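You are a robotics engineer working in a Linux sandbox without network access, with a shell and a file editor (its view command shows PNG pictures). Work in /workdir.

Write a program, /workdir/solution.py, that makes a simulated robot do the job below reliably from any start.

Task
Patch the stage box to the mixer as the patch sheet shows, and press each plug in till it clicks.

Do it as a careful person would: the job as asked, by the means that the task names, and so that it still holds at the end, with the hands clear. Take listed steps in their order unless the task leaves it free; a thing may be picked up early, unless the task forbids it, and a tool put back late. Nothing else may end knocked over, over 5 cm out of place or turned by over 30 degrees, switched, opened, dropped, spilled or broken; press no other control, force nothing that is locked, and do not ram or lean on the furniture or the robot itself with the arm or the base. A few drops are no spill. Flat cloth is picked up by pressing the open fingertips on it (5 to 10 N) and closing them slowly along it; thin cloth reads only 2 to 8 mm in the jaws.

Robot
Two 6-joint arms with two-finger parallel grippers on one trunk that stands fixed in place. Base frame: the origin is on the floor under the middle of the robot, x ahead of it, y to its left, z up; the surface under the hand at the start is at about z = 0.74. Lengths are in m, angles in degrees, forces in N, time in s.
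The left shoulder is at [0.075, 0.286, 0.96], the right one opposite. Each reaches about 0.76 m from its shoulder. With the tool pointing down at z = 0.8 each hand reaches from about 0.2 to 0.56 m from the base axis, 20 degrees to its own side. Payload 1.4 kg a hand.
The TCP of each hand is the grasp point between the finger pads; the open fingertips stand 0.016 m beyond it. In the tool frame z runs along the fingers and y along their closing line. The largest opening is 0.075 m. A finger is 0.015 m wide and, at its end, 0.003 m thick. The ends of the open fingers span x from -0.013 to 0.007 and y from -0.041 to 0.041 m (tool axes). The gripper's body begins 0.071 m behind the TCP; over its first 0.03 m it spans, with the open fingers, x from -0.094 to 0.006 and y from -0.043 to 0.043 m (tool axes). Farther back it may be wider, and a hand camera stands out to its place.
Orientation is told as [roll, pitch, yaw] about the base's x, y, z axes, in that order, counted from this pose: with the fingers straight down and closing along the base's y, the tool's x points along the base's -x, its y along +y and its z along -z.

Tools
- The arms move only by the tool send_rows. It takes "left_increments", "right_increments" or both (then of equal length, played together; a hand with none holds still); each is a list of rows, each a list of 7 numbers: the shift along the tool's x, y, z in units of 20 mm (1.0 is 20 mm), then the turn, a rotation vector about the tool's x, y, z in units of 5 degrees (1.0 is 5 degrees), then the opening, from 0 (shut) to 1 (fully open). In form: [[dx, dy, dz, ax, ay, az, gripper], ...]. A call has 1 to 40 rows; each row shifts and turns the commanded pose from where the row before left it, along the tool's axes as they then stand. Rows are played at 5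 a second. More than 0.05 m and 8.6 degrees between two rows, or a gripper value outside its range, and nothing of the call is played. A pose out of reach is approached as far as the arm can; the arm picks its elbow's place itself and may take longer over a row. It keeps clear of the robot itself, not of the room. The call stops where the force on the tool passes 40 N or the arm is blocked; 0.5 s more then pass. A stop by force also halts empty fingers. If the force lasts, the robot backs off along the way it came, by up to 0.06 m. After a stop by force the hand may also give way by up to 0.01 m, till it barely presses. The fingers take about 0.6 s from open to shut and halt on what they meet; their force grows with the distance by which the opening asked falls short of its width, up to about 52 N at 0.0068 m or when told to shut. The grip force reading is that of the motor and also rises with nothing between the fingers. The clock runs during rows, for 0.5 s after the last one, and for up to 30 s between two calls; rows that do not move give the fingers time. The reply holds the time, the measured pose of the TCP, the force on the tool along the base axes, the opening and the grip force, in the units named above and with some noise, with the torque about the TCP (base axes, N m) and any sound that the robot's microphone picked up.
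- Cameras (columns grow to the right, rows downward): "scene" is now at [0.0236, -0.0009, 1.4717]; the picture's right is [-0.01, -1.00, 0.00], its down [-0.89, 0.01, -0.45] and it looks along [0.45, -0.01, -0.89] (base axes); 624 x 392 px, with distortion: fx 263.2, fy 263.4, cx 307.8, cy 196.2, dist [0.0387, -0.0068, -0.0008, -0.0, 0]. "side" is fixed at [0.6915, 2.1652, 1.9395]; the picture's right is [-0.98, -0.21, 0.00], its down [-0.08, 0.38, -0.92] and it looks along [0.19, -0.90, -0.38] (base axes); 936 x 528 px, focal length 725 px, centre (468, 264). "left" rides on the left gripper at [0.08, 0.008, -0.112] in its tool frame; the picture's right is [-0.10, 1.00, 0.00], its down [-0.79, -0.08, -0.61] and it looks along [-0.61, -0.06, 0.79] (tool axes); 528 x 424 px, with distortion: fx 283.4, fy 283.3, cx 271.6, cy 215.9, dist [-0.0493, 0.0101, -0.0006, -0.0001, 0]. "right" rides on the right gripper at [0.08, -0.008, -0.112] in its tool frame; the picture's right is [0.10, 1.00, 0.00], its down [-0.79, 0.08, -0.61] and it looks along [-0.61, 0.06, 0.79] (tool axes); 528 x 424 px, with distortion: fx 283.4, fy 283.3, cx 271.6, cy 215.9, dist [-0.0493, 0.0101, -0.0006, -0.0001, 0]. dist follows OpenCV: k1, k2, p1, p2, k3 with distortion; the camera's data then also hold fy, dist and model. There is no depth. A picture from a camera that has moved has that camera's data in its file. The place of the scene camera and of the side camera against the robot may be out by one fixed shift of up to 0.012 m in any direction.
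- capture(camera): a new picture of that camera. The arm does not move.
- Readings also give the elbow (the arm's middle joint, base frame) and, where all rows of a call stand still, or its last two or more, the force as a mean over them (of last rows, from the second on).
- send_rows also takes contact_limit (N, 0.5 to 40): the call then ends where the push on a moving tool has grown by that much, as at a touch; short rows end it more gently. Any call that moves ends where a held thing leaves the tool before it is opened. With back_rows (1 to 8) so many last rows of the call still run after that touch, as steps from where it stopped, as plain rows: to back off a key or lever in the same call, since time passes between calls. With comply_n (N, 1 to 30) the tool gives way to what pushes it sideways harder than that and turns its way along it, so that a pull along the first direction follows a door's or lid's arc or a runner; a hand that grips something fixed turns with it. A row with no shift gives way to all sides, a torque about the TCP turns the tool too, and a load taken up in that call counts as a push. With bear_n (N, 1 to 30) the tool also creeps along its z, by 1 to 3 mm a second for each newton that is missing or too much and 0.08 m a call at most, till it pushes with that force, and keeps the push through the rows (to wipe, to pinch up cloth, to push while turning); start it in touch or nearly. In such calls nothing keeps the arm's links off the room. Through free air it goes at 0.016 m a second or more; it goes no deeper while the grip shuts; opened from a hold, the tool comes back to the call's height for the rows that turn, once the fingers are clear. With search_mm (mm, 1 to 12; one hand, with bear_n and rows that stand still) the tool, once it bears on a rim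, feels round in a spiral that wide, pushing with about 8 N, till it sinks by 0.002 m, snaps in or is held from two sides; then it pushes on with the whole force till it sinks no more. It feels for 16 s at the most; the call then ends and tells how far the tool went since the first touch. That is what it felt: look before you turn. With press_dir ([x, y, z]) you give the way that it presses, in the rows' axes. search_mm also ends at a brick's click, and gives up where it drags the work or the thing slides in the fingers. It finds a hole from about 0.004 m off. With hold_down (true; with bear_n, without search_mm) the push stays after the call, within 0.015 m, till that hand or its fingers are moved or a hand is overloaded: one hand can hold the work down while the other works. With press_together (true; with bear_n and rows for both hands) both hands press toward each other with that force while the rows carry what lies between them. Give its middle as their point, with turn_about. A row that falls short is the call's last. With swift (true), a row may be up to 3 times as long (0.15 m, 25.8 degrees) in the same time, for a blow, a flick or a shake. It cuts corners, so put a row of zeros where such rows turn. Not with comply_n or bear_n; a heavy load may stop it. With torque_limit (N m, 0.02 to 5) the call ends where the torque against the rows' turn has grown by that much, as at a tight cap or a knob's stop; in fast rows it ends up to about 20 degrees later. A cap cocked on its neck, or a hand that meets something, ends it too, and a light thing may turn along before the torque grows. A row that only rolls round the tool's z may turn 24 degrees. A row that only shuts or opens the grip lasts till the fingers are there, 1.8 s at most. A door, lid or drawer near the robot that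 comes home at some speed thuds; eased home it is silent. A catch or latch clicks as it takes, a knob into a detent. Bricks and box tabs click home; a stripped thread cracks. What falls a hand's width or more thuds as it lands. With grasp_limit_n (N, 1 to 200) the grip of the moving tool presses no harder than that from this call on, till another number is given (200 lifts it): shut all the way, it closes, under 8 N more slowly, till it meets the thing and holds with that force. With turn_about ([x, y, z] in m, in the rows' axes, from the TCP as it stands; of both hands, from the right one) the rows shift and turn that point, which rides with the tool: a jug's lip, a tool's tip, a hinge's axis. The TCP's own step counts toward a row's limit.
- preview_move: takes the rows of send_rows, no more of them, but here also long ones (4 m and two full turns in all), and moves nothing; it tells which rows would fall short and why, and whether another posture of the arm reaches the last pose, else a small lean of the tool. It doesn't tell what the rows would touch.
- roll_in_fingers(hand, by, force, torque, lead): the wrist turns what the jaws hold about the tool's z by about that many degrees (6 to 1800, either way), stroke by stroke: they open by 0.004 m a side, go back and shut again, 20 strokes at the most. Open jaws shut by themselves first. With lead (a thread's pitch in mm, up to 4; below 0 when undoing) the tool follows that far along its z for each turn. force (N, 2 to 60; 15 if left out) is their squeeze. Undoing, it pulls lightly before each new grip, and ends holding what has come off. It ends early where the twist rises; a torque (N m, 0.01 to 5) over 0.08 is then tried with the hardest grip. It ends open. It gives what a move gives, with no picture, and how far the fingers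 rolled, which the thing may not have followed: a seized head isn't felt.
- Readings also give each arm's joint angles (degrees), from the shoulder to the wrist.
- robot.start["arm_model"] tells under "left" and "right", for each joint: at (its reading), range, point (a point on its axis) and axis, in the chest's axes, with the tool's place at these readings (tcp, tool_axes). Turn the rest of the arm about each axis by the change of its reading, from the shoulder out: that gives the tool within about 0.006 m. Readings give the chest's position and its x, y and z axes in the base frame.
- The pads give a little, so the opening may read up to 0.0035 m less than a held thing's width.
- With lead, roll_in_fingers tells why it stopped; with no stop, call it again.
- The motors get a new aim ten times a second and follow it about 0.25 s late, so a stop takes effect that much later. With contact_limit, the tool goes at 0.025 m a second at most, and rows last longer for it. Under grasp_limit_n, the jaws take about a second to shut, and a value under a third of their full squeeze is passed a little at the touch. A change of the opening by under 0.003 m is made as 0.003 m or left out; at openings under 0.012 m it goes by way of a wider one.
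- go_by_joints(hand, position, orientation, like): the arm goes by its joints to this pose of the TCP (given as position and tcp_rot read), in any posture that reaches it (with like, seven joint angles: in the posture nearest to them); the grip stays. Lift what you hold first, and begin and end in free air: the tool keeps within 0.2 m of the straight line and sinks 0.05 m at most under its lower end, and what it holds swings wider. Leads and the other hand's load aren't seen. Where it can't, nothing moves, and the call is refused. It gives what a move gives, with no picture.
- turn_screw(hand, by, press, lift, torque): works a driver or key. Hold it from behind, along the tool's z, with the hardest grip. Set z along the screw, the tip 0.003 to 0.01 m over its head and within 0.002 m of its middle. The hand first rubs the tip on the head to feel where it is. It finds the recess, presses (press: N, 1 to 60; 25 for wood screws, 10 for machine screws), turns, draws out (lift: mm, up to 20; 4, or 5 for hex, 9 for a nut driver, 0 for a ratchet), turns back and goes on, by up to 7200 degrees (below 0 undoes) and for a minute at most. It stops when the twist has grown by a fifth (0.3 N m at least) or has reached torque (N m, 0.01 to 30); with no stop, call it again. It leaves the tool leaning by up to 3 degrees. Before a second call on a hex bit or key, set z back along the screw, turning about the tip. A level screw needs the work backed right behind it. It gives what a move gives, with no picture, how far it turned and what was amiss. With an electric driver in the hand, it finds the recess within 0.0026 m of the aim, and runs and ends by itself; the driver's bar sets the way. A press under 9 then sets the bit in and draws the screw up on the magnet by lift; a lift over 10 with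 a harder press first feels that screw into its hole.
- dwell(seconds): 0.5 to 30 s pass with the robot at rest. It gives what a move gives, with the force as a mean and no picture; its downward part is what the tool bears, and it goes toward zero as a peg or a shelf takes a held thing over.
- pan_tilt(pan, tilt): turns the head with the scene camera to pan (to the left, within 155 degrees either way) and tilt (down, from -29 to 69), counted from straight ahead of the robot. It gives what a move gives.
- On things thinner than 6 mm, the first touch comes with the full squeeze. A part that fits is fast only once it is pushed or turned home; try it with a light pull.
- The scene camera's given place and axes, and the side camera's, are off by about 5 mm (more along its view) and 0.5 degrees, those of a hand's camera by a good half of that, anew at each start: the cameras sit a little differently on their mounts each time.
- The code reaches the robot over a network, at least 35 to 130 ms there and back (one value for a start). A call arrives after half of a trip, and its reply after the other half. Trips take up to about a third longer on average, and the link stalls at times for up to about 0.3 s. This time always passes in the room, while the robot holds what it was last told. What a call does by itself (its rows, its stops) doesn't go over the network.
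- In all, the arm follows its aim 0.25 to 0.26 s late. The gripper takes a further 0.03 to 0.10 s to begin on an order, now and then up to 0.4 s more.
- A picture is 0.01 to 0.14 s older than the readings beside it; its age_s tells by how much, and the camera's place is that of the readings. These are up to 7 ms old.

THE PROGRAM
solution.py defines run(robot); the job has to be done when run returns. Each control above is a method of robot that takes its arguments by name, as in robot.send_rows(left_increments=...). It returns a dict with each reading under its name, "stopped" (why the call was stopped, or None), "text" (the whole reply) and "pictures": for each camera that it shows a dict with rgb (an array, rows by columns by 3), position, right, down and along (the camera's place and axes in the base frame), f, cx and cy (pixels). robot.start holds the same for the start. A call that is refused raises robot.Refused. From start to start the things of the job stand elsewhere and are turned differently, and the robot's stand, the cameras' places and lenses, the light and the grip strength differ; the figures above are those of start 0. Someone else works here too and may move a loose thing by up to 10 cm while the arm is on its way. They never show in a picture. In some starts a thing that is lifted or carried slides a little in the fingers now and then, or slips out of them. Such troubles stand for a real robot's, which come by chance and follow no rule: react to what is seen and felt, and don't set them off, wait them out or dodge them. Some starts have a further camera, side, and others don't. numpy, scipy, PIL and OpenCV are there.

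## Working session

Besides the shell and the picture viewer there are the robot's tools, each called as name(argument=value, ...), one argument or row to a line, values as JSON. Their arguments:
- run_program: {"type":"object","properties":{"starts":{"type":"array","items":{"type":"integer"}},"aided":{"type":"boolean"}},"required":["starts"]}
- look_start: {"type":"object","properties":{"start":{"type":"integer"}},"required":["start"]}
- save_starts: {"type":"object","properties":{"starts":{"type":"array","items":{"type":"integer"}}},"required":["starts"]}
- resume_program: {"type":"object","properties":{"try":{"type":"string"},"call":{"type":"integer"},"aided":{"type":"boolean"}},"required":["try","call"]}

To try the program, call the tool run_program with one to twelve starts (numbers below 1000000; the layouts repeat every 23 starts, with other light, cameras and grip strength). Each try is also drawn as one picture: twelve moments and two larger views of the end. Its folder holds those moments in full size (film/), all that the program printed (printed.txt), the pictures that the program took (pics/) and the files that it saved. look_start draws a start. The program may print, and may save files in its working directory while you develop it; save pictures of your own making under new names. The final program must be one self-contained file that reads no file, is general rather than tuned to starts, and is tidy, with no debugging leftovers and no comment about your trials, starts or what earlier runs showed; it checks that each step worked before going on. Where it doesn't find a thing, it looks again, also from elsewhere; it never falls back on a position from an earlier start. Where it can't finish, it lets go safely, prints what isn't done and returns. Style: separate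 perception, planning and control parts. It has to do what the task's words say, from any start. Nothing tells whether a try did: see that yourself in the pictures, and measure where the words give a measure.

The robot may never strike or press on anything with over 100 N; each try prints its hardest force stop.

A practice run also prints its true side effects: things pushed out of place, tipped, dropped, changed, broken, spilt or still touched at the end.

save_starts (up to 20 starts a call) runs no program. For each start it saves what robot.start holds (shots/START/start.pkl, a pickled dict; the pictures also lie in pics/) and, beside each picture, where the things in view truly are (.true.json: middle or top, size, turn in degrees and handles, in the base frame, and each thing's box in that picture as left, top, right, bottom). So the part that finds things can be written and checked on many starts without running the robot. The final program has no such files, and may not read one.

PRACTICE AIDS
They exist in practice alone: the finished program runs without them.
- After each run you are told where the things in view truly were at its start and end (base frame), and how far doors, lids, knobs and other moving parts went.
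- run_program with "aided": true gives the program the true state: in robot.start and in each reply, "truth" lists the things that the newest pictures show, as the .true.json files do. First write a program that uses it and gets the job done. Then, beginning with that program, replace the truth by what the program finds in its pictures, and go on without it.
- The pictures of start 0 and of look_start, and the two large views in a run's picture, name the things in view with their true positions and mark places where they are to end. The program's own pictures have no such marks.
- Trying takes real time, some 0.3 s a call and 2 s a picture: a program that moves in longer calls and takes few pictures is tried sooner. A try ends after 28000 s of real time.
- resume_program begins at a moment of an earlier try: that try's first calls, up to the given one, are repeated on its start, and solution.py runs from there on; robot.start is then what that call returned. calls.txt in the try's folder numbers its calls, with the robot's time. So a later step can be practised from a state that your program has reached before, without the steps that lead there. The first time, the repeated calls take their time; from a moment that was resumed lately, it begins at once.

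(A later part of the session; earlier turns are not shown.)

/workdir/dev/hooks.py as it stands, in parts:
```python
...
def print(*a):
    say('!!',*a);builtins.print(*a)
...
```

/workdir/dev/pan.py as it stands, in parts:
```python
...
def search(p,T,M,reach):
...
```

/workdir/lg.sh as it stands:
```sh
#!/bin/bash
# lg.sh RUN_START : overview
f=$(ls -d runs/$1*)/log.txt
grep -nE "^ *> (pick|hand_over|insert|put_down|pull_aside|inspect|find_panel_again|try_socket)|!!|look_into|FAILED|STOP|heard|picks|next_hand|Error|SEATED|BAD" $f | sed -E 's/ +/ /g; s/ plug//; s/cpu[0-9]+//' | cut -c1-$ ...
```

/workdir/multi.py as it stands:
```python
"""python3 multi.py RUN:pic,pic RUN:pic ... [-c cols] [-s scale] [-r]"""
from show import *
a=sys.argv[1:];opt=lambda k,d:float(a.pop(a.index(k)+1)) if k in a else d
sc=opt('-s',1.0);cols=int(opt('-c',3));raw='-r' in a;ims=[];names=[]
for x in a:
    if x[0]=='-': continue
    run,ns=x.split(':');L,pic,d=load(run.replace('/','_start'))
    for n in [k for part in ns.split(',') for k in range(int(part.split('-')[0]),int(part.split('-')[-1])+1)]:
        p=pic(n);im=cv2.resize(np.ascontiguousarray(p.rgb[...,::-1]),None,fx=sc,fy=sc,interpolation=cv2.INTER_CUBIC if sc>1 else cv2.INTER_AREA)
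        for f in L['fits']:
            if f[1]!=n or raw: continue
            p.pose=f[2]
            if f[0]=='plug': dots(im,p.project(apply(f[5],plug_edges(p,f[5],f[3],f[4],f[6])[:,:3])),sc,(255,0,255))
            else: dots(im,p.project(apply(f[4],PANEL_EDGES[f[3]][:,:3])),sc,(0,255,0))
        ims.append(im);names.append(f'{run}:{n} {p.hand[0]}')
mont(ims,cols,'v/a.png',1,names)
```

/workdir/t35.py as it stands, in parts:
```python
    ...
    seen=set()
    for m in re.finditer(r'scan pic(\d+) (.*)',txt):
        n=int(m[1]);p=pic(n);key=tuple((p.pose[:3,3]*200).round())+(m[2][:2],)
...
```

View /workdir/v/a.png

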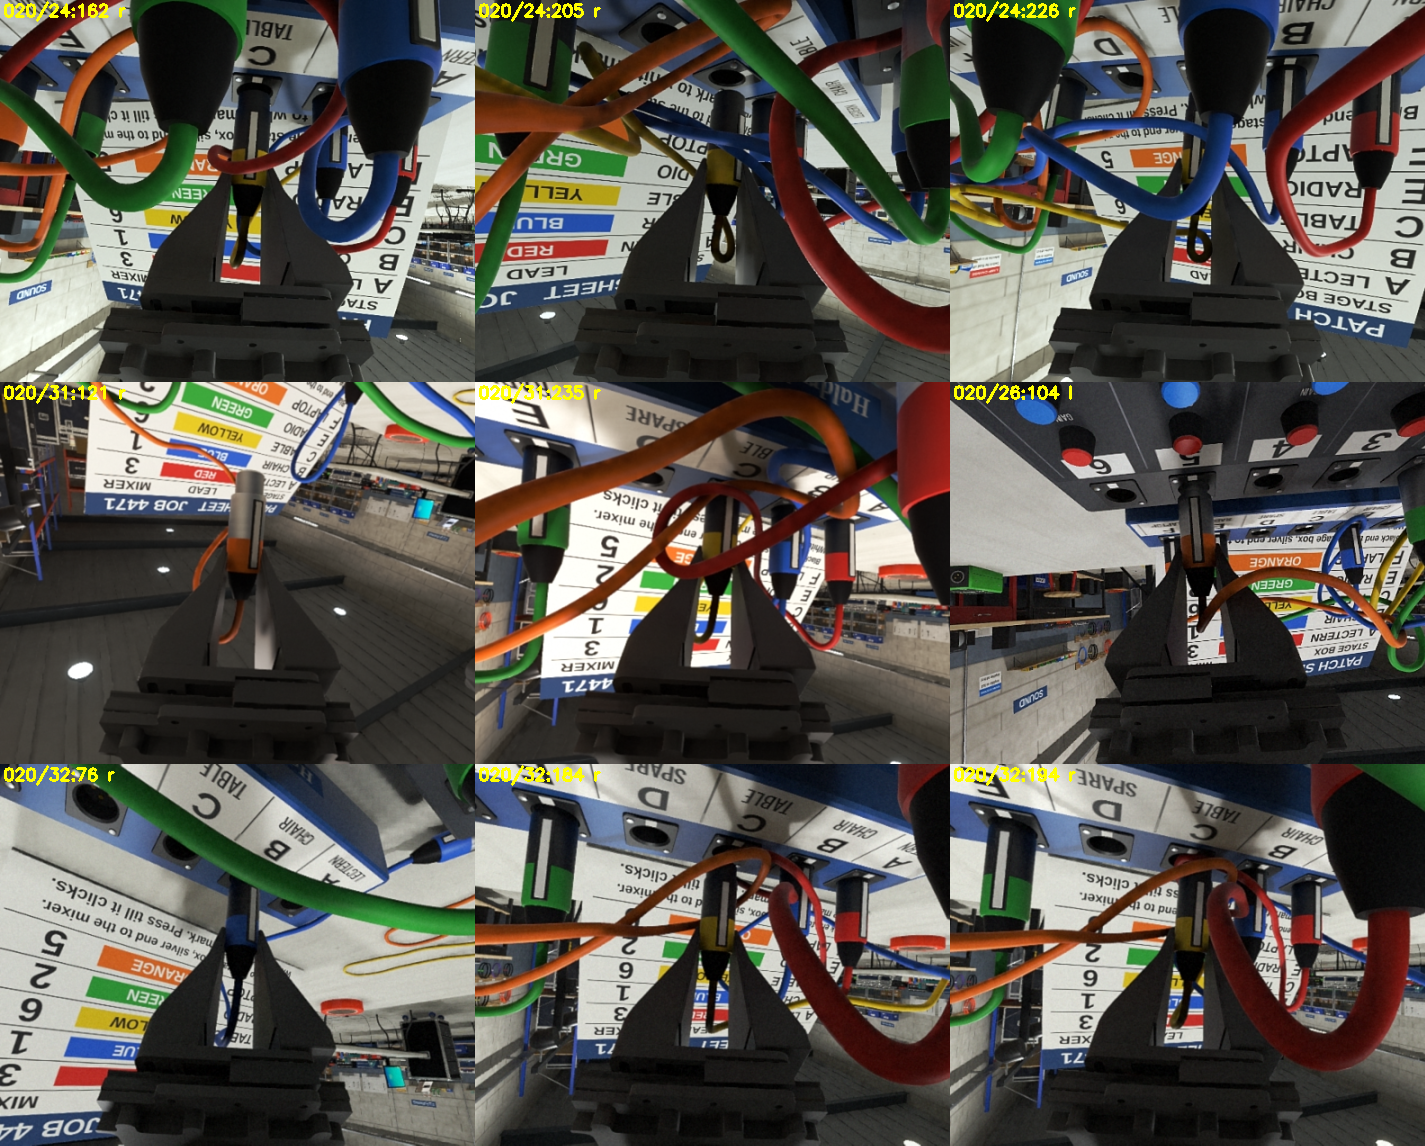

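```bash
cd /workdir && ./lg.sh 020_start27 170 | sed -n '16,42p'; grep -n "found green" runs/020_start27/log.txt | head -5 | cut -c1-150
```

```text
71:> put_down green female call56 t143 
72: follow FAILED right miss [ 84.3 102.6 -0.8 -13.2 0.8 2.1] goal [ 425.9 -380.5 792.1] q [-10.9 33.5 104.5 30.5 85.6 -26.2] now [ -5.5 21.2 130.9 20.9 74.1 -19.4]
73:!! green female: the right arm was held up on its way
75:> hand_over green female call58 t146 
76: next_hand_over N7 b-140 f-150 at [ 433. -217. 968.] gap 9
77: follow FAILED right miss [ 43.1 -231.8 -10.2 42.3 17.2 -50.3] goal [ 457.5 -242.7 965.7] q [-13.5 15.6 113.8 16.1 35.5 43.3] now [ -5.3 21.3 130.8 20.8 73.9 -19.4]
78:!! green female: the right arm was held up on its way
80:> hand_over green female call60 t150 
81: next_hand_over N7 b-140 f60 at [ 479. -219. 958.] gap 6
82: follow FAILED right miss [ 25.8 -246.5 -27. 30.8 31.8 -67.8] goal [ 491. -252.2 958.4] q [ -8.8 8.8 122.6 -0.4 59.6 65.5] now [ -5. 21.3 130.8 20.8 74.2 -19.1]
83:!! green female: the right arm was held up on its way
85:> hand_over green female call62 t155 
86: next_hand_over N6 b-120 f90 at [ 494. -202. 971.] gap 8
87: follow FAILED right miss [ -30.9 -257.6 74.9 14.3 11.4 -79.8] goal [ 504.8 -236.4 967.7] q [-4.2 22.4 89. 44.6 67.3 67.5] now [ -5.7 21.6 130.8 20.8 73.8 -19.9]
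88:!! green female: the right arm was held up on its way
90:> put_down green female call64 t159 
91:> pick blue female call70 t168 
98: picks ['1.4 left N7 b114 f0 o38', '1.4 left N5 b125 f0 o38']
105:> hand_over blue female call82 t190 
106: next_hand_over R34 b32 f0 at [409. 56. 925.] gap 8
115:> insert blue female call99 t213 
116: > try_socket blue female call106 t226 
145: #121 right {} t240 F [-5.2 -3.7 17.9] w 0.0185 ['heard: snap']
152:> pick blue male call125 t245 
158: picks ['1.6 right N5 b-102 f-179 o38', '1.7 right N6 b-90 f-179 o38']
165:> hand_over blue male call139 t275 
166: next_hand_over R36 b45 f15 at [ 419. -110. 975.] gap 8
30:  found green male fr0.58 s0.92 n75 sc3.8 st1 [ 302.7 -349.5  739.6] [1.  0.2 0. ]
31:  found green female fr0.19 s0.95 n87 sc3.8 st1 [ 290.9 -300.4  745.3] [1.  0.2 0. ]
43:   found green female fr0.23 s0.90 n82 sc3.9 st1 [ 292.  -300.8  745.8] [1.  0.2 0. ]
44:   found green male fr0.68 s0.92 n72 sc4.0 st1 [ 301.9 -349.9  747.3] [ 1.   0.2 -0. ]
218:   found green male fr0.67 s0.95 n77 sc3.9 st1 [ 299.6 -349.9  747.2] [ 1.   0.2 -0. ]
```

```bash
cd /workdir && sed -n '40,71p' runs/020_start27/log.txt | cut -c1-220; sed -n '44,58p' runs/020_start27/calls.txt | cut -c1-260
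```

```text
 > locate green female plug call37 t100 cpu35
   found red female fr0.34 s1.00 n82 sc4.0 st1 [ 256.5 -407.7  745.9] [1. 0. 0.]
   found red male fr0.80 s0.95 n61 sc3.9 st1 [ 257.9 -454.9  750.3] [ 1.  0. -0.]
   found green female fr0.23 s0.90 n82 sc3.9 st1 [ 292.  -300.8  745.8] [1.  0.2 0. ]
   found green male fr0.68 s0.92 n72 sc4.0 st1 [ 301.9 -349.9  747.3] [ 1.   0.2 -0. ]
  scan pic17 rm[ 280 -454  750] rf[ 278 -407  746] gm[ 323 -345  747] gf[ 314 -296  746]
  pic17 mixer share 1.00 n130/130 [-4.5 -0.  -0.5 -0.3  0.1  0.3]
  pic17 stage box share 0.99 n49/49 [-6.   0.1  0.3 -0.8  0.2 -0.4]
 picks ['3.9 right R36 b100 f14 o38', '4.0 right R36 b100 f1 o29']
 pic18 right fit green female share 0.94 n84 sc3.9 fr0.17 st1 [-0.4 -0.2  0.7  0.5  0.7  0.6] 
 settle [ 0.   0.6 -0.9  0.  -0.1  0.1]
 pic19 right fit green female share 0.95 n85 sc3.8 fr0.16 st1 [-0.   1.5  0.2  0.  -0.4 -0.1] 
 settle [-0.8 -0.3 -2.3  0.1  0.2  0.1]
 follow FAILED right miss [ 5.9 -9.7 43.3 -0.2 -0.3 -0.2] goal [ 327.5 -295.1  819.5] q [ -5.2  14.3 127.5  30.8  74.3 -19.2] now [ -5.2  21.9 130.6  19.9  74.  -19.3]
 pic20 right fit green female share 0.85 n65 sc3.5 fr0.22 st1 [-2.7  0.   1.   0.3  0.7 -0.6] 
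 study_grasp right R35 b101 f14 w18.4
> hand_over green female plug call50 t129 cpu46
 next_hand_over N7 b-140 f-150 at [ 440. -215.  957.] gap 9
 follow FAILED right miss [  58.  -226.8    0.3   41.2    8.7  -45.6] goal [ 467.6 -237.4  953.4] q [-12.   25.7  99.3  34.2  34.1  30.9] now [ -5.3  21.5 130.8  20.6  74.  -19.4]
!! green female plug: the right arm was held up on its way
> recover green female plug call52 t134 cpu48
> hand_over green female plug call52 t134 cpu48
 next_hand_over N7 b-140 f60 at [ 489. -203.  943.] gap 6
 follow FAILED right miss [  33.7 -246.1  -35.4   31.9   22.8  -63.3] goal [ 505.7 -234.7  941. ] q [ -7.7  18.4 112.3   7.6  53.6  59.9] now [ -5.1  21.6 130.5  21.   73.9 -19.2]
!! green female plug: the right arm was held up on its way
> recover green female plug call54 t139 cpu49
> hand_over green female plug call54 t139 cpu49
 next_hand_over N6 b-120 f90 at [ 495. -194.  956.] gap 8
 follow FAILED right miss [ -25.1 -243.1   97.1    2.7   14.2  -81.7] goal [ 503.3 -228.6  957.8] q [ 0.8 23.3 85.7 49.4 79.5 71.5] now [ -5.7  21.6 130.7  20.8  73.8 -20. ]
!! green female plug: the right arm was held up on its way
> recover green female plug call56 t143 cpu51
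> put_down green female plug call56 t143 cpu51
44 123.1 s send_rows
45 123.2 s capture
46 124.7 s send_rows
47 126.2 s send_rows
48 127.9 s send_rows
49 129.3 s send_rows
50 129.5 s capture
51 132.8 s send_rows
52 134.2 s send_rows
53 137.2 s send_rows
54 138.7 s send_rows
55 141.7 s send_rows
56 143.1 s send_rows
57 144.7 s send_rows
58 146.1 s send_rows
```

```bash
cd /workdir && python3 multi.py 020/27:17-20 -r -s 1 -c 2; ./lg.sh 020_start27 200 | sed -n '46,60p'
```

```text
207: #210 left {} t379 F [-0.4 -0.1 12.3] w 0.0186 ['heard: snap']
214:> pick green male call214 t384 
223: picks ['3.2 right N8 b102 f15 o38', '3.7 right N8 b102 f27 o38']
230:> hand_over green male call229 t407 
231: next_hand_over R36 b45 f-15 at [ 345. -305. 953.] gap 3
240:> hand_over green male call246 t432 
241: next_hand_over N6 b-100 f90 at [ 317. -278. 915.] gap 11
242: follow FAILED left miss [-19. 15.6 27.2 2.4 9.9 -58.6] goal [ 334.1 -250. 943.8] q [ 54.9 40.5 85.8 -15.5 64.7 40.1] now [ 50.2 55.9 69.1 -11. 50.9 95.5]
243:!! green male: the left arm was held up on its way
245:> hand_over green male call249 t439 
246: next_hand_over N6 b-100 f60 at [ 338. -280. 909.] gap 12
247: follow FAILED left miss [ -3.3 -10.2 23.5 6.7 19.8 -31. ] goal [ 347.6 -247.6 936.8] q [ 58.4 37.7 89.4 -13.1 86.8 57.8] now [ 52.2 50.6 74.3 -10. 60.6 86.1]
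248:!! green male: the left arm was held up on its way
250:> hand_over green male call252 t445 
251: next_hand_over N6 b-100 f60 at [ 386. -325. 910.] gap 12
```

View /workdir/v/a.png

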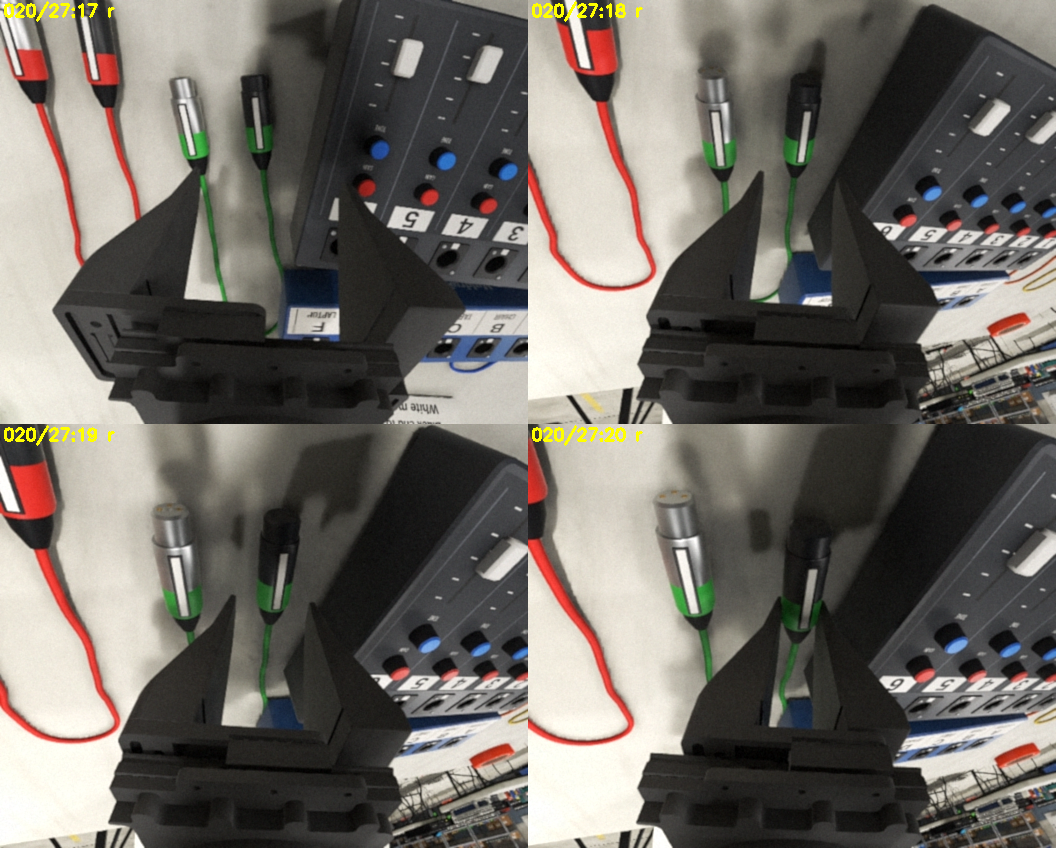

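```bash
cd /workdir && grep -n "scan pic" runs/020_start27/log.txt | cut -c1-120; python3 multi.py 020/27:6,7,9,14 -r -s 1.3 -c 2
```

```text
29: scan pic13 yf[360 375 747] ym[356 325 746] om[315 180 747] of[313 230 747] bm[387 103 749]
34: scan pic14 gf[ 312 -296  746] gm[ 324 -345  740] rm[ 279 -456  747] rf[ 277 -406  748]
35: scan pic15 
38: scan pic16 bm[390 100 745] bf[416 143 746]
45:  scan pic17 rm[ 280 -454  750] rf[ 278 -407  746] gm[ 323 -345  747] gf[ 314 -296  746]
95:  scan pic21 bm[388 100 744] bf[414 143 744]
155:  scan pic35 bm[384  87 747]
220:  scan pic51 rm[ 279 -456  748] rf[ 278 -406  746] gm[ 321 -345  747] gf[ 376 -361  749]
```

View /workdir/v/a.png

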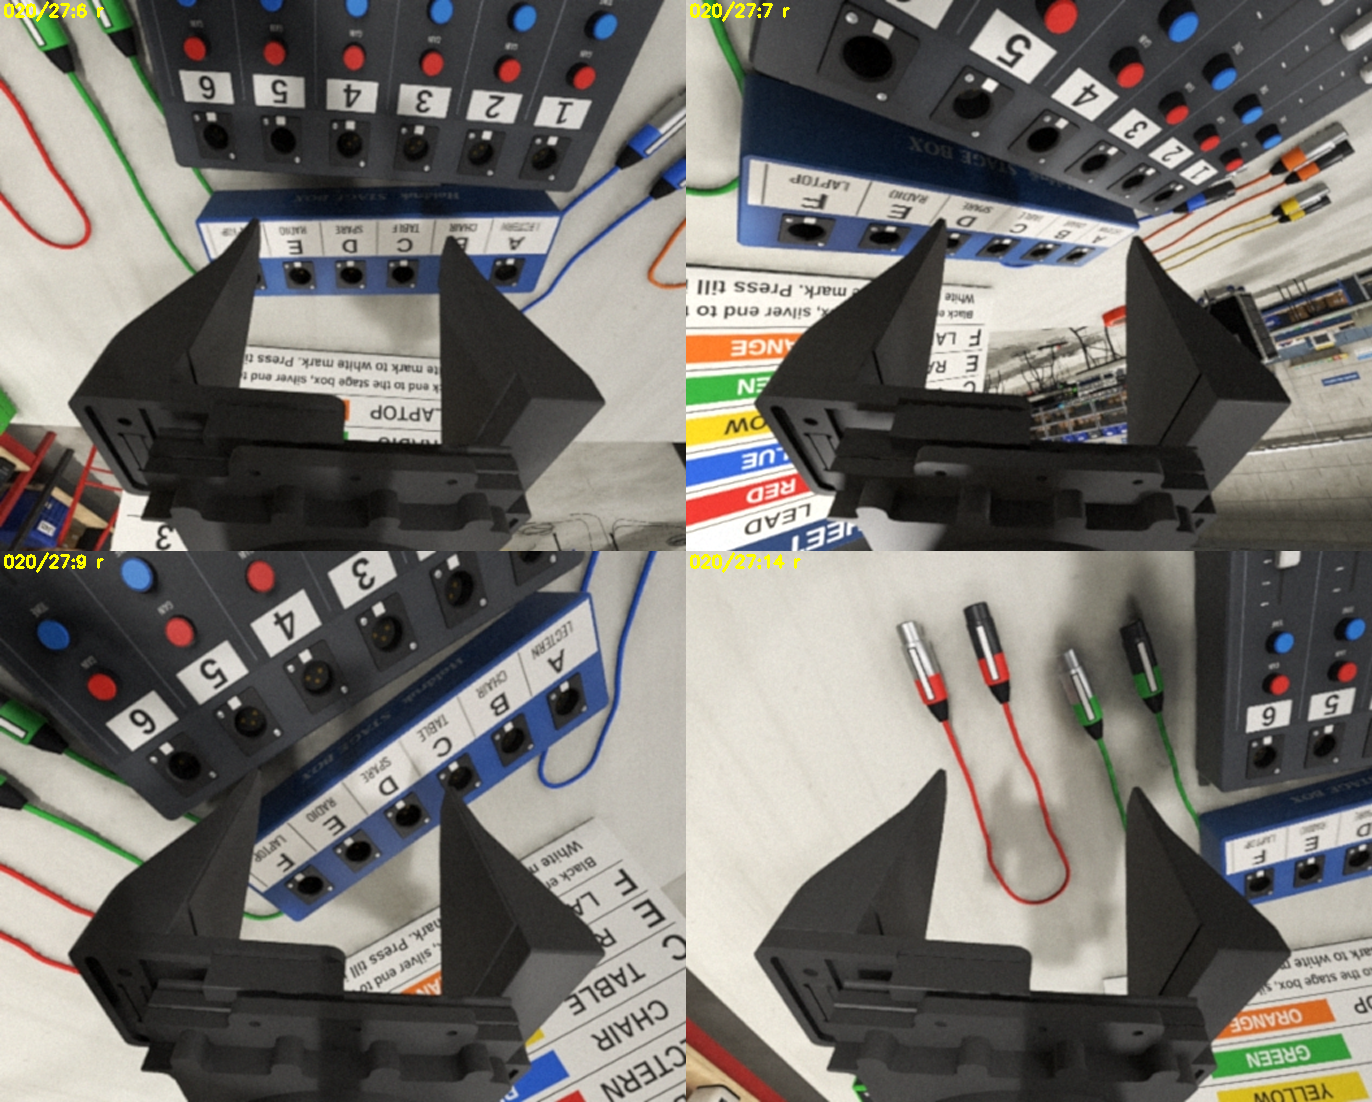

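```bash
cd /workdir && cat > lg.sh <<'EOF'
#!/bin/bash
# lg.sh RUN_START : overview
f=$(ls -d runs/$1*)/log.txt
grep -nE "^ *> (pick|hand_over|insert|put_down|pull_aside|inspect|find_panel_again|wipe)|!!|look_into|FAILED|STOP|heard|Error|SEATED|NEW PLACE" $f | sed -E 's/ +/ /g; s/ plug//; s/cpu[0-9]+//; s/ q \[.*//; s/ call[0-9]+//; s/female/F/g; s/male/M/g; s/\{\} //; s/ w 0.0[0-9]+//' | cut -c1-${2:-150}
EOF
./lg.sh 020_start30 130 | sed -n '3,50p'
```

```text
39:> pick blue F t89 
53:> hand_over blue F t109 
63:> insert blue F t131 
93: #94 right t163 F [-2.4 -0.9 20.6] ['heard: snap']
100:> pick blue M t169 
107:!! blue M: no hand can take the blue M plug where it lies
109:> pick blue M t178 
116:!! blue M: no hand can take the blue M plug where it lies
118:> pick blue M t184 
125:!! blue M: no hand can take the blue M plug where it lies
127:> pick blue M t188 
139:!! blue M: no hand can take the blue M plug where it lies
141:> pick blue M t206 
148:!! blue M: no hand can take the blue M plug where it lies
150:> pick blue M t214 
164:!! blue M: no hand can take the blue M plug where it lies
166:> pick green F t231 
181:> hand_over green F t253 
191:> hand_over green F t283 
201:> insert green F t303 
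232: #196 right t338 F [-0.6 0.2 20.4] ['heard: snap']
239:> pick green M t344 
254:> hand_over green M t364 
264:> insert green M t392 
296: #262 left t426 F [-1. 0.4 19.3] ['heard: snap']
303:> pick red F t431 
316:> hand_over red F t454 
325:> insert red F t478 
419: > wipe red F t572 
447: follow FAILED left miss [30.5 -1.3 15.1 0.7 2.2 -1.5] goal [579.9 -59.3 875.8]
448:!! red F: the left hand did not get to its place
450:> insert red F t609 
465: follow FAILED left miss [12.1 0.6 15.4 -0.5 -0.5 0. ] goal [581.2 -61.7 867.2]
466:!! red F: the left hand cannot reach its place
468:> insert red F t620 
474: follow FAILED left miss [23.4 1.8 14.3 -0.1 0.7 0.3] goal [584.8 -62.1 877.9]
475:!! red F: the left arm refused a move: the rows must be a list of 1 to 40 entries
477:> put_down red F t623 
478: follow FAILED left miss [-34.5 30.5 -31.1 -11.2 -8.1 -14.7] goal [461.4 30.7 819.8]
479:!! red F: the left arm was held up on its way
481:> hand_over red F t633 
491:> hand_over red F t663 
501:> insert red F t691 
512:!! red F: the left hand did not get to its place
514:> insert red F t717 
518: > find_panel_again ('stage box',) t718 
520:!! red F: the stage box is not where it was
522:> insert red F t722 
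```

View /workdir/runs/020_start30/film.png

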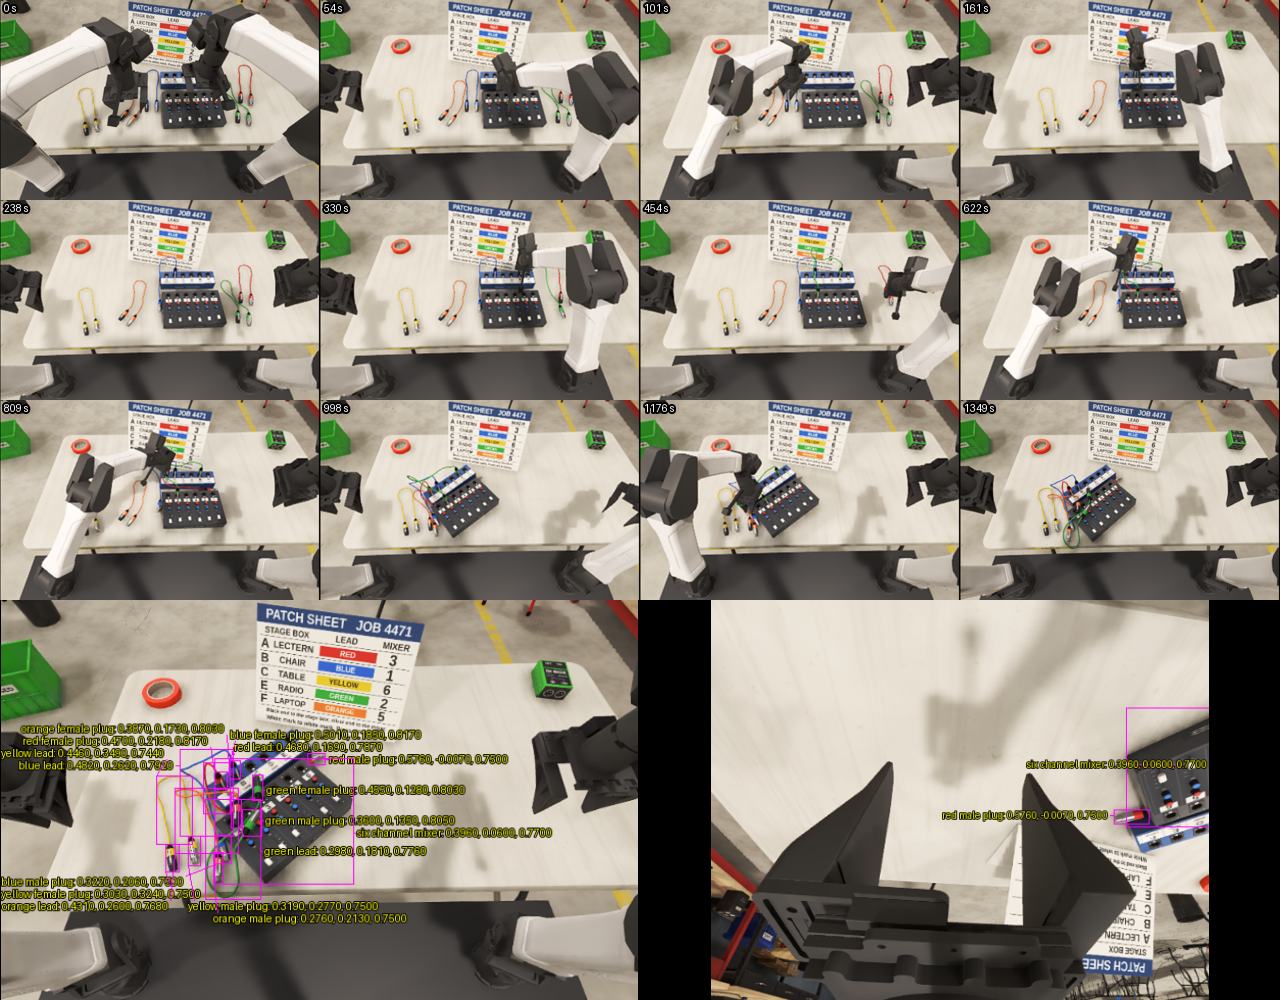

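```bash
cd /workdir && ./lg.sh 020_start30 130 | sed -n '51,75p'; sed -n '325,420p' runs/020_start30/log.txt | grep -E "sight_socket|study" | sed -E 's/ +/ /g' | awk '/study/{s=$0} /sight/{print s, $0}' | cut -c1-140 | head -16; sed -n '100,106p' runs/020_start30/log.txt | cut -c1-150; grep -nE "pic[0-9]+ left fit red" runs/020_start30/log.txt | awk '{print $1,$2}' | tr '\n' ' '
```

```text
601: > wipe red F t788 
606: follow FAILED left miss [20.5 -9.5 -5.3 -0.5 1.4 -0.8] goal [597.8 -56.6 856. ]
635: > wipe red F t815 
676: #627 left t839 F [ 1.1 -0.4 17.6] ['heard: snap']
684:> pick red M t846 
689: > find_panel_again ('stage box',) t854 
700:!! red M: the red M plug is nowhere to be seen
702:> pick red M t917 
706: > find_panel_again ('mixer',) t919 
718:!! red M: the red M plug is nowhere to be seen
720:> pick red M t967 
735:!! red M: the red M plug is nowhere to be seen
737:> pick red M t1006 
741: > find_panel_again ('mixer',) t1010 
753:!! red M: the red M plug is nowhere to be seen
755:> pick red M t1060 
760: > find_panel_again ('stage box',) t1062 
761: add_sight pic206 right stage box s0.61 [ 684.2 -111.6 799. ] NEW PLACE
772:!! red M: the red M plug is nowhere to be seen
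774:> pick red M t1112 
789:!! red M: the red M plug is nowhere to be seen
791:> pick orange F t1156 
811: follow FAILED left miss [-22.2 -41.3 -10.1 0.6 5. 13.5] goal [330.6 232.1 808.9]
812:!! orange F: the left arm was held up on its way
814: follow FAILED left miss [-9.6 0.3 34. -0.8 -1.5 -0.5] goal [351.2 210.1 880.6]
 study_grasp left R37 b47 f-17 w18.2  sight_socket tip [-3.1 -6.3 25.4] tilt [-0.3 1.3 -0.8] F [-3. 1.6 0.5]
 study_grasp left R37 b47 f-17 w18.2  sight_socket tip [ 0.6 -0.1 9.5] tilt [ 0.1 -0.5 -0. ] F [ 0.7 -0.4 0.9]
 study_grasp left R37 b47 f-17 w18.4  sight_socket tip [ 3.6 -0.8 5.7] tilt [-0.5 -0.7 0.2] F [-7.9 5.8 2.4]
 study_grasp left R37 b47 f-17 w18.4  sight_socket tip [ 1.2 -1.9 5. ] tilt [-0.4 -0.2 0.4] F [ 0.2 -1.7 2.4]
 study_grasp left R37 b47 f-17 w18.4  sight_socket tip [ 1.1 -1.8 4.8] tilt [-0.2 -0. 0.1] F [ 0. -0.9 3. ]
 study_grasp left R37 b47 f-17 w18.4  sight_socket tip [ 4.4 1.1 -1.2] tilt [-1.2 -2.6 -0.7] F [ 1.4 -4.6 5. ]
 study_grasp left R37 b47 f-17 w18.4  sight_socket tip [ 7.5 0.4 -2.2] tilt [-1.1 -4.1 -0.2] F [ 2.6 -3.7 9.7]
 study_grasp left R36 b46 f-17 w18.4  sight_socket tip [ 3.7 0.8 -0.1] tilt [-1.7 -3.2 -0.4] F [-1.4 -0.7 5.5]
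 study_grasp left R36 b46 f-17 w18.4  sight_socket tip [ 4. 0.8 -0.2] tilt [-1.7 -3.2 -0.3] F [-1.4 -0.7 5.5]
 study_grasp left R37 b47 f-17 w18.4  sight_socket tip [-5. 3.8 6.4] tilt [0.3 1.1 0. ] F [ 0.2 -1.1 1.6]
 study_grasp left R37 b47 f-17 w18.4  sight_socket tip [ 0.7 -1.1 4.8] tilt [ 0.5 -0.3 -0.1] F [-1.9 1.1 2.2]
 study_grasp left R37 b47 f-17 w18.4  sight_socket tip [3.7 5.7 2.1] tilt [-0.2 -1.5 -0. ] F [-0.2 -1.3 2.3]
 study_grasp left R37 b48 f-17 w18.4  sight_socket tip [-4.4 -3.4 4.5] tilt [0.8 0.2 1.8] F [ 1.2 -0.7 2.1]
 study_grasp left R37 b48 f-17 w18.4  sight_socket tip [ 4. 1.1 -0. ] tilt [-0.8 0.4 -1.9] F [-0.7 -2. 2.3]
 study_grasp left R37 b48 f-18 w18.4  sight_socket tip [ 3.4 0.9 -1.4] tilt [ 0. -0.7 1. ] F [-9.6 6.6 3.6]
 study_grasp left R37 b48 f-18 w18.4  sight_socket tip [ 2.9 1.2 -1.2] tilt [ 0.1 -0.7 1. ] F [ 0.9 -3.7 10.4]
> pick blue male plug call98 t169 cpu39
 > locate blue male plug call98 t169 cpu39
   found blue male fr0.70 s0.78 n40 sc3.5 st0 [399.4 -24.  748.3] [ 1. -0.  0.]
  scan pic31 bm[421 -25 749]
  pic31 mixer share 1.00 n124/124 [-1.1 -0.4 -0.2 -0.   0.  -0.3]
  pic31 stage box share 0.98 n131/133 [-1.1 -0.2 -0.3  0.4  0.   0.3]
 picks none
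319: pic78 321: pic79 323: pic80 327: pic81 332: pic82 337: pic83 338: pic83 343: pic84 348: pic85 353: pic86 359: pic87 366: pic88 371: pic89 378: pic90 384: pic91 389: pic92 395: pic93 401: pic94 407: pic95 413: pic96 420: pic97 425: pic98 426: pic98 431: pic99 432: pic99 437: pic100 442: pic101 451: pic102 457: pic103 461: pic104 469: pic105 483: pic106 495: pic111 497: pic112 499: pic113 503: pic114 508: pic115 515: pic116 524: pic118 529: pic119 534: pic120 539: pic121 545: pic122 552: pic123 557: pic124 563: pic125 569: pic126 574: pic127 579: pic128 584: pic129 589: pic130 595: pic131 602: pic132 608: pic133 613: pic134 618: pic135 623: pic136 629: pic137 636: pic138 642: pic139 647: pic140 652: pic141 657: pic142 662: pic143 668: pic144 679: pic145 
```

```bash
cd /workdir && python3 multi.py 020/30:31,81,85,87,145,146 -r -s 0.9 -c 3
```

```text
(no output)
```

View /workdir/v/a.png

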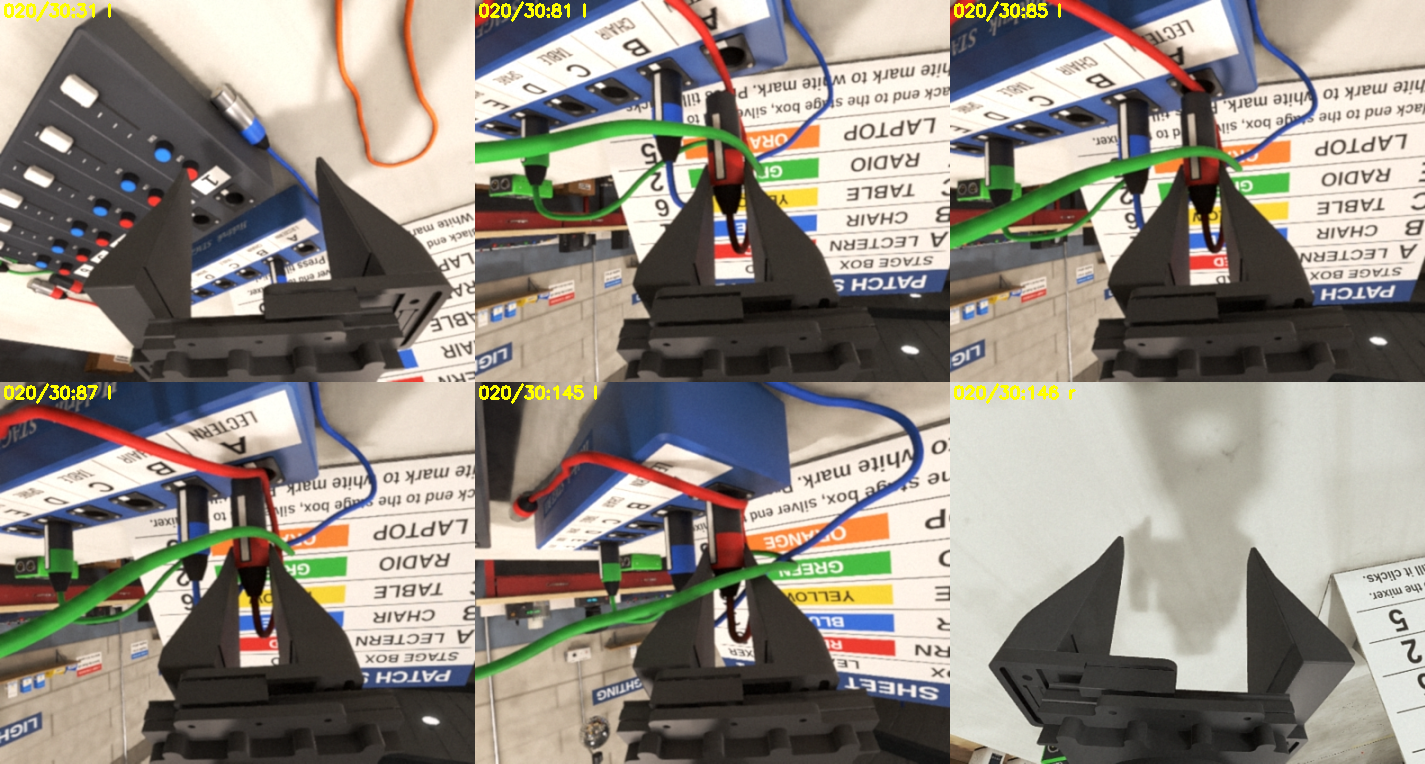

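```bash
cd /workdir && cat > seq.sh <<'EOF'
#!/bin/bash
# seq.sh RUN_START [maxchars]: one-line story
f=$(ls -d runs/$1*)/log.txt
python3 - "$f" "${2:-1500}" "${3:-0}" <<'PY'
import sys,re
out=[];last=None;pic=0
for n,l in enumerate(open(sys.argv[1]),1):
    m=re.search(r'pic(\d+)',l)
    if m: pic=int(m[1])
    if n<int(sys.argv[3]): continue
    m=re.match(r' *> (pick|hand_over|insert|put_down|pull_aside|wipe|try_socket) (\w+) (\w)\w+ plug call\d+ t(\d+)',l)
    if m:
        who=m[2][0]+m[3].upper()
        if who!=last: out.append('\n%s@%s[L%d p%d]'%(who,m[4],n,pic+1));last=who
        out.append({'pick':'P','hand_over':'H','insert':'I','put_down':'DOWN','pull_aside':'ASIDE','wipe':'w','try_socket':'t'}[m[1]])
    elif l.lstrip().startswith('!!'): out.append('{p%d L%d %s}'%(pic,n,re.sub(r'\w+ (fe)?male plug|the | on its way| it was','',l.split(':',1)[-1]).strip()[:32]))
    elif 'heard' in l: out.append(re.search(r'heard: (\w+)',l)[1])
    elif 'STOP' in l: out.append('STOP')
    elif 'FAILED' in l: out.append('x')
    elif 'NEW PLACE' in l and pic>12: out.append('MOVED')
    elif '> inspect' in l: out.append('\nINSPECT')
print(' '.join(out)[:int(sys.argv[2])])
PY
EOF
chmod +x seq.sh; for s in 29 33 31 24; do echo == $s; ./seq.sh 020_start$s 1150; done
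```

```text
== 29

bF@87[L36 p15] P H {p21 L59 is no longer before right hand} H {p23 L66 right hand does not see} H {p25 L73 right hand does not see} DOWN 
bM@183[L76 p26] P H I t t w t w t snap 
bF@370[L263 p65] P H I t x t snap 
gF@476[L362 p87] P H H I t snap 
gM@577[L435 p105] P H H I t x t x w x x t x w x t snap 
oF@756[L636 p146] P H {p152 L659 right hand missed} H {p155 L669 right hand missed} H {p158 L679 right hand missed} DOWN x 
oM@878[L683 p159] P H H H pop x {p170 L722 right arm was held up} H x {p170 L727 right arm was held up} thud H I t {p175 L746 mixer is not where} DOWN 
INSPECT {p214 L768 not home in its socket} {p214 L769 not home in its socket} {p214 L770 not home in its socket} {p214 L771 not home in its socket} 
gF@1243[L772 p215] P H I t x {p259 L826 stage box is not where} I t x {p263 L836 stage box is not where} I x {p263 L841 left arm was held up} DOWN x {p263 L845 left arm was held up} I x {p263 L849 left arm was held up} I x {p263 L853 left arm was held up} I t {p267 L861 stage box is not where} DOWN 
bM@1578[L864 p268] P {p300 L888 is nowhere to be seen} P MOVED {p329 L915 is nowhere to be seen} P {p354 L942 is nowhere 
== 33

bF@84[L35 p15] P H I t snap 
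bM@176[L97 p29] P H I t snap 
gF@305[L174 p47] P H H I t snap 
gM@420[L246 p65] P H I t x t x {p81 L322 left hand did not get to its pla} I t x t x {p90 L378 left hand did not get to its pla} I t x t x {p99 L433 left hand did not get to its pla} DOWN P H I t MOVED {p110 L471 mixer is not where} I t snap 
oF@733[L509 p117] P H I x {p124 L537 right arm was held up} I t snap 
oM@823[L575 p131] P H {p137 L596 right hand missed} H I t snap 
rF@948[L644 p148] P H I t t snap 
rM@1072[L756 p170] P MOVED H I t MOVED {p187 L797 mixer is not where} DOWN P {p200 L824 is nowhere to be seen} P x {p201 L834 left arm was held up} P x {p202 L844 left arm was held up} P x {p204 L855 left hand did not get to its pla} P H H H I x {p236 L921 right arm was held up} I x {p236 L925 right arm was held up} I x {p236 L929 right arm was held up} DOWN {p236 L932 no place to put plug down} I x {p236 L936 right arm was held up} I x {p236 L940 right arm was held up} I pop x {p236 L945 right arm was held up} DOWN {p236 L948 no place to put plug down} I x {p236 L952 right arm was held up} I t {p237 L960 mixer is not where} DOWN {p237 L9
== 31

gF@117[L40 p19] P H H I t snap 
gM@238[L112 p37] P H H I t snap 
bF@345[L182 p55] P H H I t snap 
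bM@453[L255 p73] P H I t snap 
oF@606[L326 p93] P H I t snap 
oM@677[L392 p107] P H I t x {p122 L462 mixer is not where} I t x {p129 L506 mixer is not where} I t x {p136 L550 mixer is not where} DOWN P H H I t x {p157 L635 mixer is not where} I t x {p164 L682 mixer is not where} H H I t t snap 
rF@1184[L765 p184] P H I t snap 
rM@1286[L830 p198] P H I t x {p213 L902 mixer is not where} I t snap 
yF@1441[L950 p222] P H I t snap x pop x x {p237 L1020 stage box is not where} I t {p239 L1029 stage box is not where} I t snap 
INSPECT 
yM@1591[L1086 p248] P x H x {p252 L1107 left arm was held up} H x {p252 L1112 left arm was held up} H x {p252 L1117 left arm was held up} DOWN P H x {p254 L1133 left arm was held up} H x {p254 L1138 left arm was held up} H x {p254 L1143 left arm was held up} DOWN P H x {p261 L1162 left arm was held up} H x {p261 L1167 left arm was held up} H x {p261 L1172 left arm was held up} DOWN P {p264 L1185 is no longer before left hand} P H x {p267 L1202 left arm was held up} H x {p267 L1207 left arm was held up} H x {p2
== 24

bF@105[L40 p18] P H I t snap 
bM@186[L100 p32] P H I t snap 
gF@280[L165 p47] P H H I t snap 
gM@383[L240 p66] P H I t snap 
oF@485[L313 p83] P H I x {p90 L341 right arm was held up} I t snap 
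oM@563[L379 p97] P H I t MOVED {p106 L409 mixer is not where} I t snap 
rF@672[L452 p114] P H I t snap 
rM@756[L515 p128] P DOWN P H {p137 L547 no way to pass plug to other han} DOWN P H I t snap 
yF@968[L614 p152] P H I t {p163 L707 stage box is not where} I t {p167 L743 stage box is not where} I t {p171 L781 stage box is not where} DOWN 
yM@1108[L795 p172] P H I t snap 
yF@1214[L927 p194] P H I t {p206 L1033 stage box is not where} I t {p209 L1064 stage box is not where} I t {p212 L1096 stage box is not where} DOWN P H H I t {p227 L1217 stage box is not where} I t {p230 L1249 stage box is not where} I t {p233 L1278 stage box is not where} DOWN P H H I t {p254 L1440 stage box is not where} I t {p258 L1482 stage box is not where} I t {p261 L1509 stage box is not where} DOWN 
INSPECT {p264 L1544 is not in stage box socket C} {p264 L1545 !! SEATED 260MB 9 pics 264 calls}
```

```bash
cd /workdir && python3 multi.py 020/29:21,23,37,130,151,170 020/33:75,178 020/31:118,120,234,251 -r -s 0.75 -c 4; sed -n '425,462p' runs/020_start31/log.txt | grep -E "sight_s|press|FAILED|study|drive" | sed -E 's/ +/ /g' | cut -c1-200
```

```text
 sight_socket tip [-0.1 0.6 7.3] tilt [-0.6 0.2 -0. ] F [-0.5 0.5 -0.2]
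 study_grasp right R36 b47 f32 w18.2
 sight_socket tip [ 0.5 -1.2 2.5] tilt [-0.3 -0. 0.3] F [ 0.3 -0.3 -0.3]
 study_grasp right R36 b46 f32 w18.2
 sight_socket tip [-0.1 0.5 3.2] tilt [ 0.1 -0.2 0.2] F [0.1 0.9 0.2]
 press 3N [ 0.1 -0.2 11.9 -0. -0. 0. ]
 study_grasp right R36 b47 f32 w18.2
 sight_socket tip [-0.1 -0.2 -1.5] tilt [-0.1 0.3 -0.1] F [ 0. -0.7 0.6]
 press 8N [-0.4 -1.1 9.6 -0.3 -0.1 -0.2]
 study_grasp right R36 b47 f32 w18.2
 sight_socket tip [-0.4 -0.3 -2.9] tilt [-0. 0.1 -0.1] F [ 0.7 -1.4 7.3]
 > drive_home orange male plug call498 t749 cpu104
 press 10N [ 3. 0.2 4.3 0.1 -0.9 -0.1]
 press 14N [ 3. -0. 4.2 0.1 -0.9 -0.1]
 press 18N [ 3. -0. 4.2 0.1 -0.9 -0.1]
 press 22N [ 3. -0. 4.2 0.1 -0.9 -0.1]
 press 26N [ 3. -0. 4.2 0.1 -0.9 -0.1]
 press 30N [ 3. -0. 4.2 0.1 -0.9 -0.1]
 press 34N [ 3. -0. 4.2 0.1 -0.9 -0.1]
 press 38N [ 3. -0. 4.2 0.1 -0.9 -0.1]
 press 0N [ 84.1 38.8 134.8 13.1 -26.8 0.6]
 study_grasp right R36 b55 f31 w18.2
 follow FAILED right miss [-46.7 -81.7 -39.3 6.6 -79.6 -1.1] goal [ 334.5 -111.4 930.7] q [31.6 27.7 82.7 77.3 87.1 1.4] now [ 16.3 -9.9 152.6 -34.8 78.5 -5.3]
```

View /workdir/v/a.png

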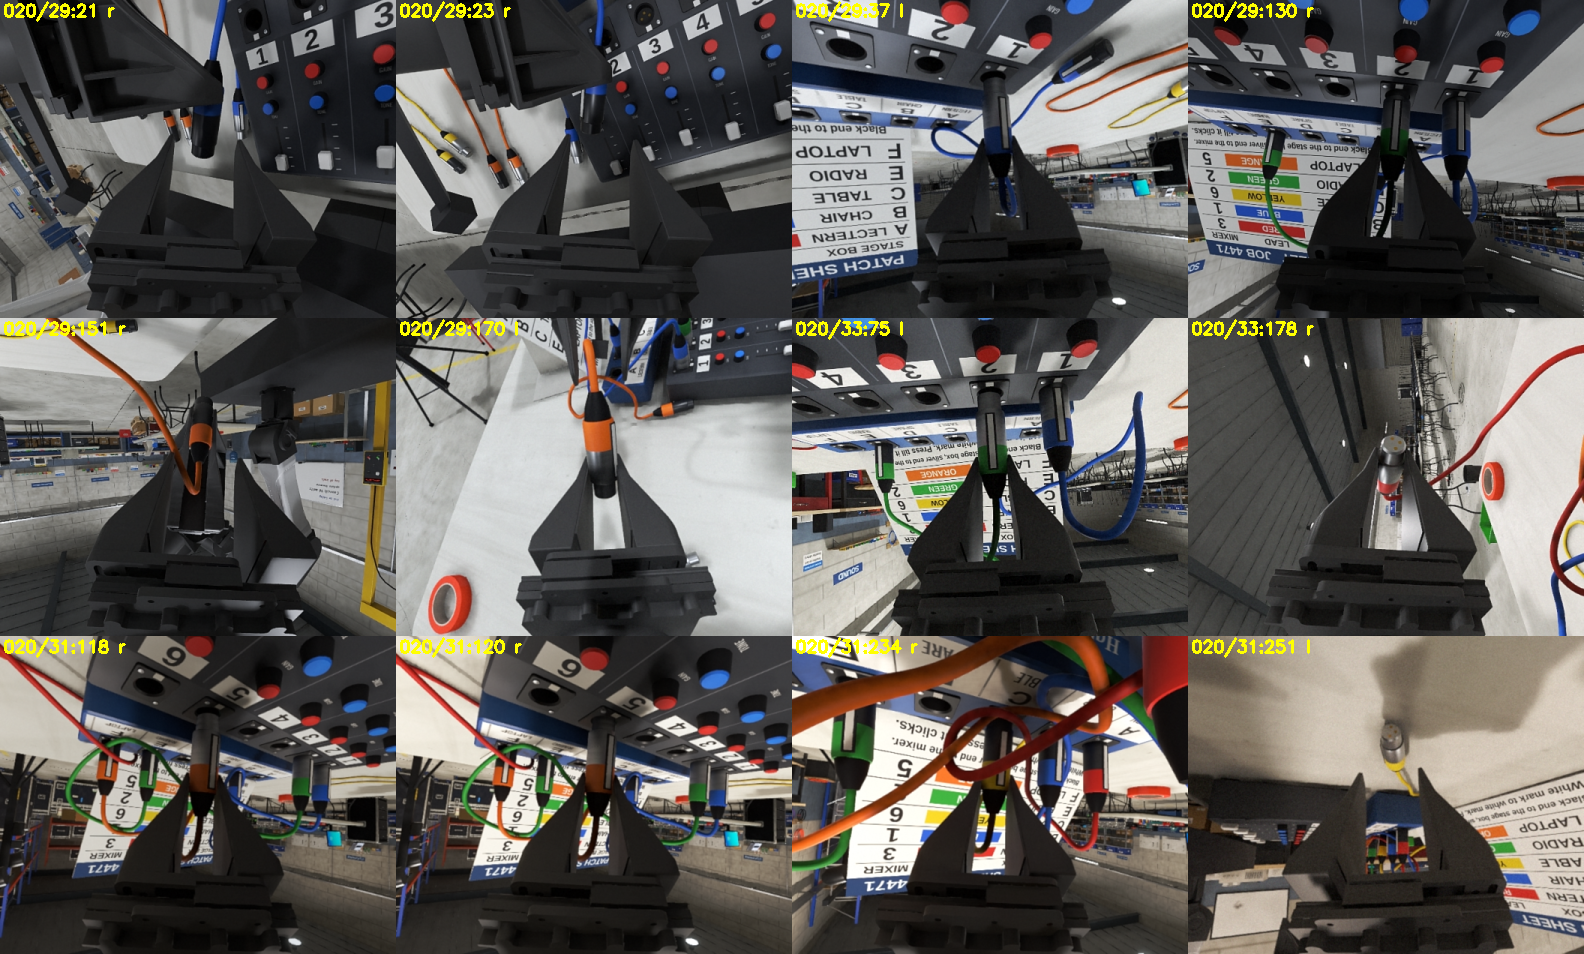

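```bash
cd /workdir && for s in 25 26 28 34 35; do n=$(grep -A3 "> inspect" runs/020_start$s/log.txt | grep -oE "pic[0-9]+" | tail -1 | tr -d pic); echo -n "020/$s:$((n+1)) "; done > /tmp/args; cat /tmp/args; python3 multi.py $(cat /tmp/args) 020/32:185 -r -s 0.9 -c 3
```

```text
020/25:219 020/26:357 020/28:238 020/34:212 020/35:210 
```

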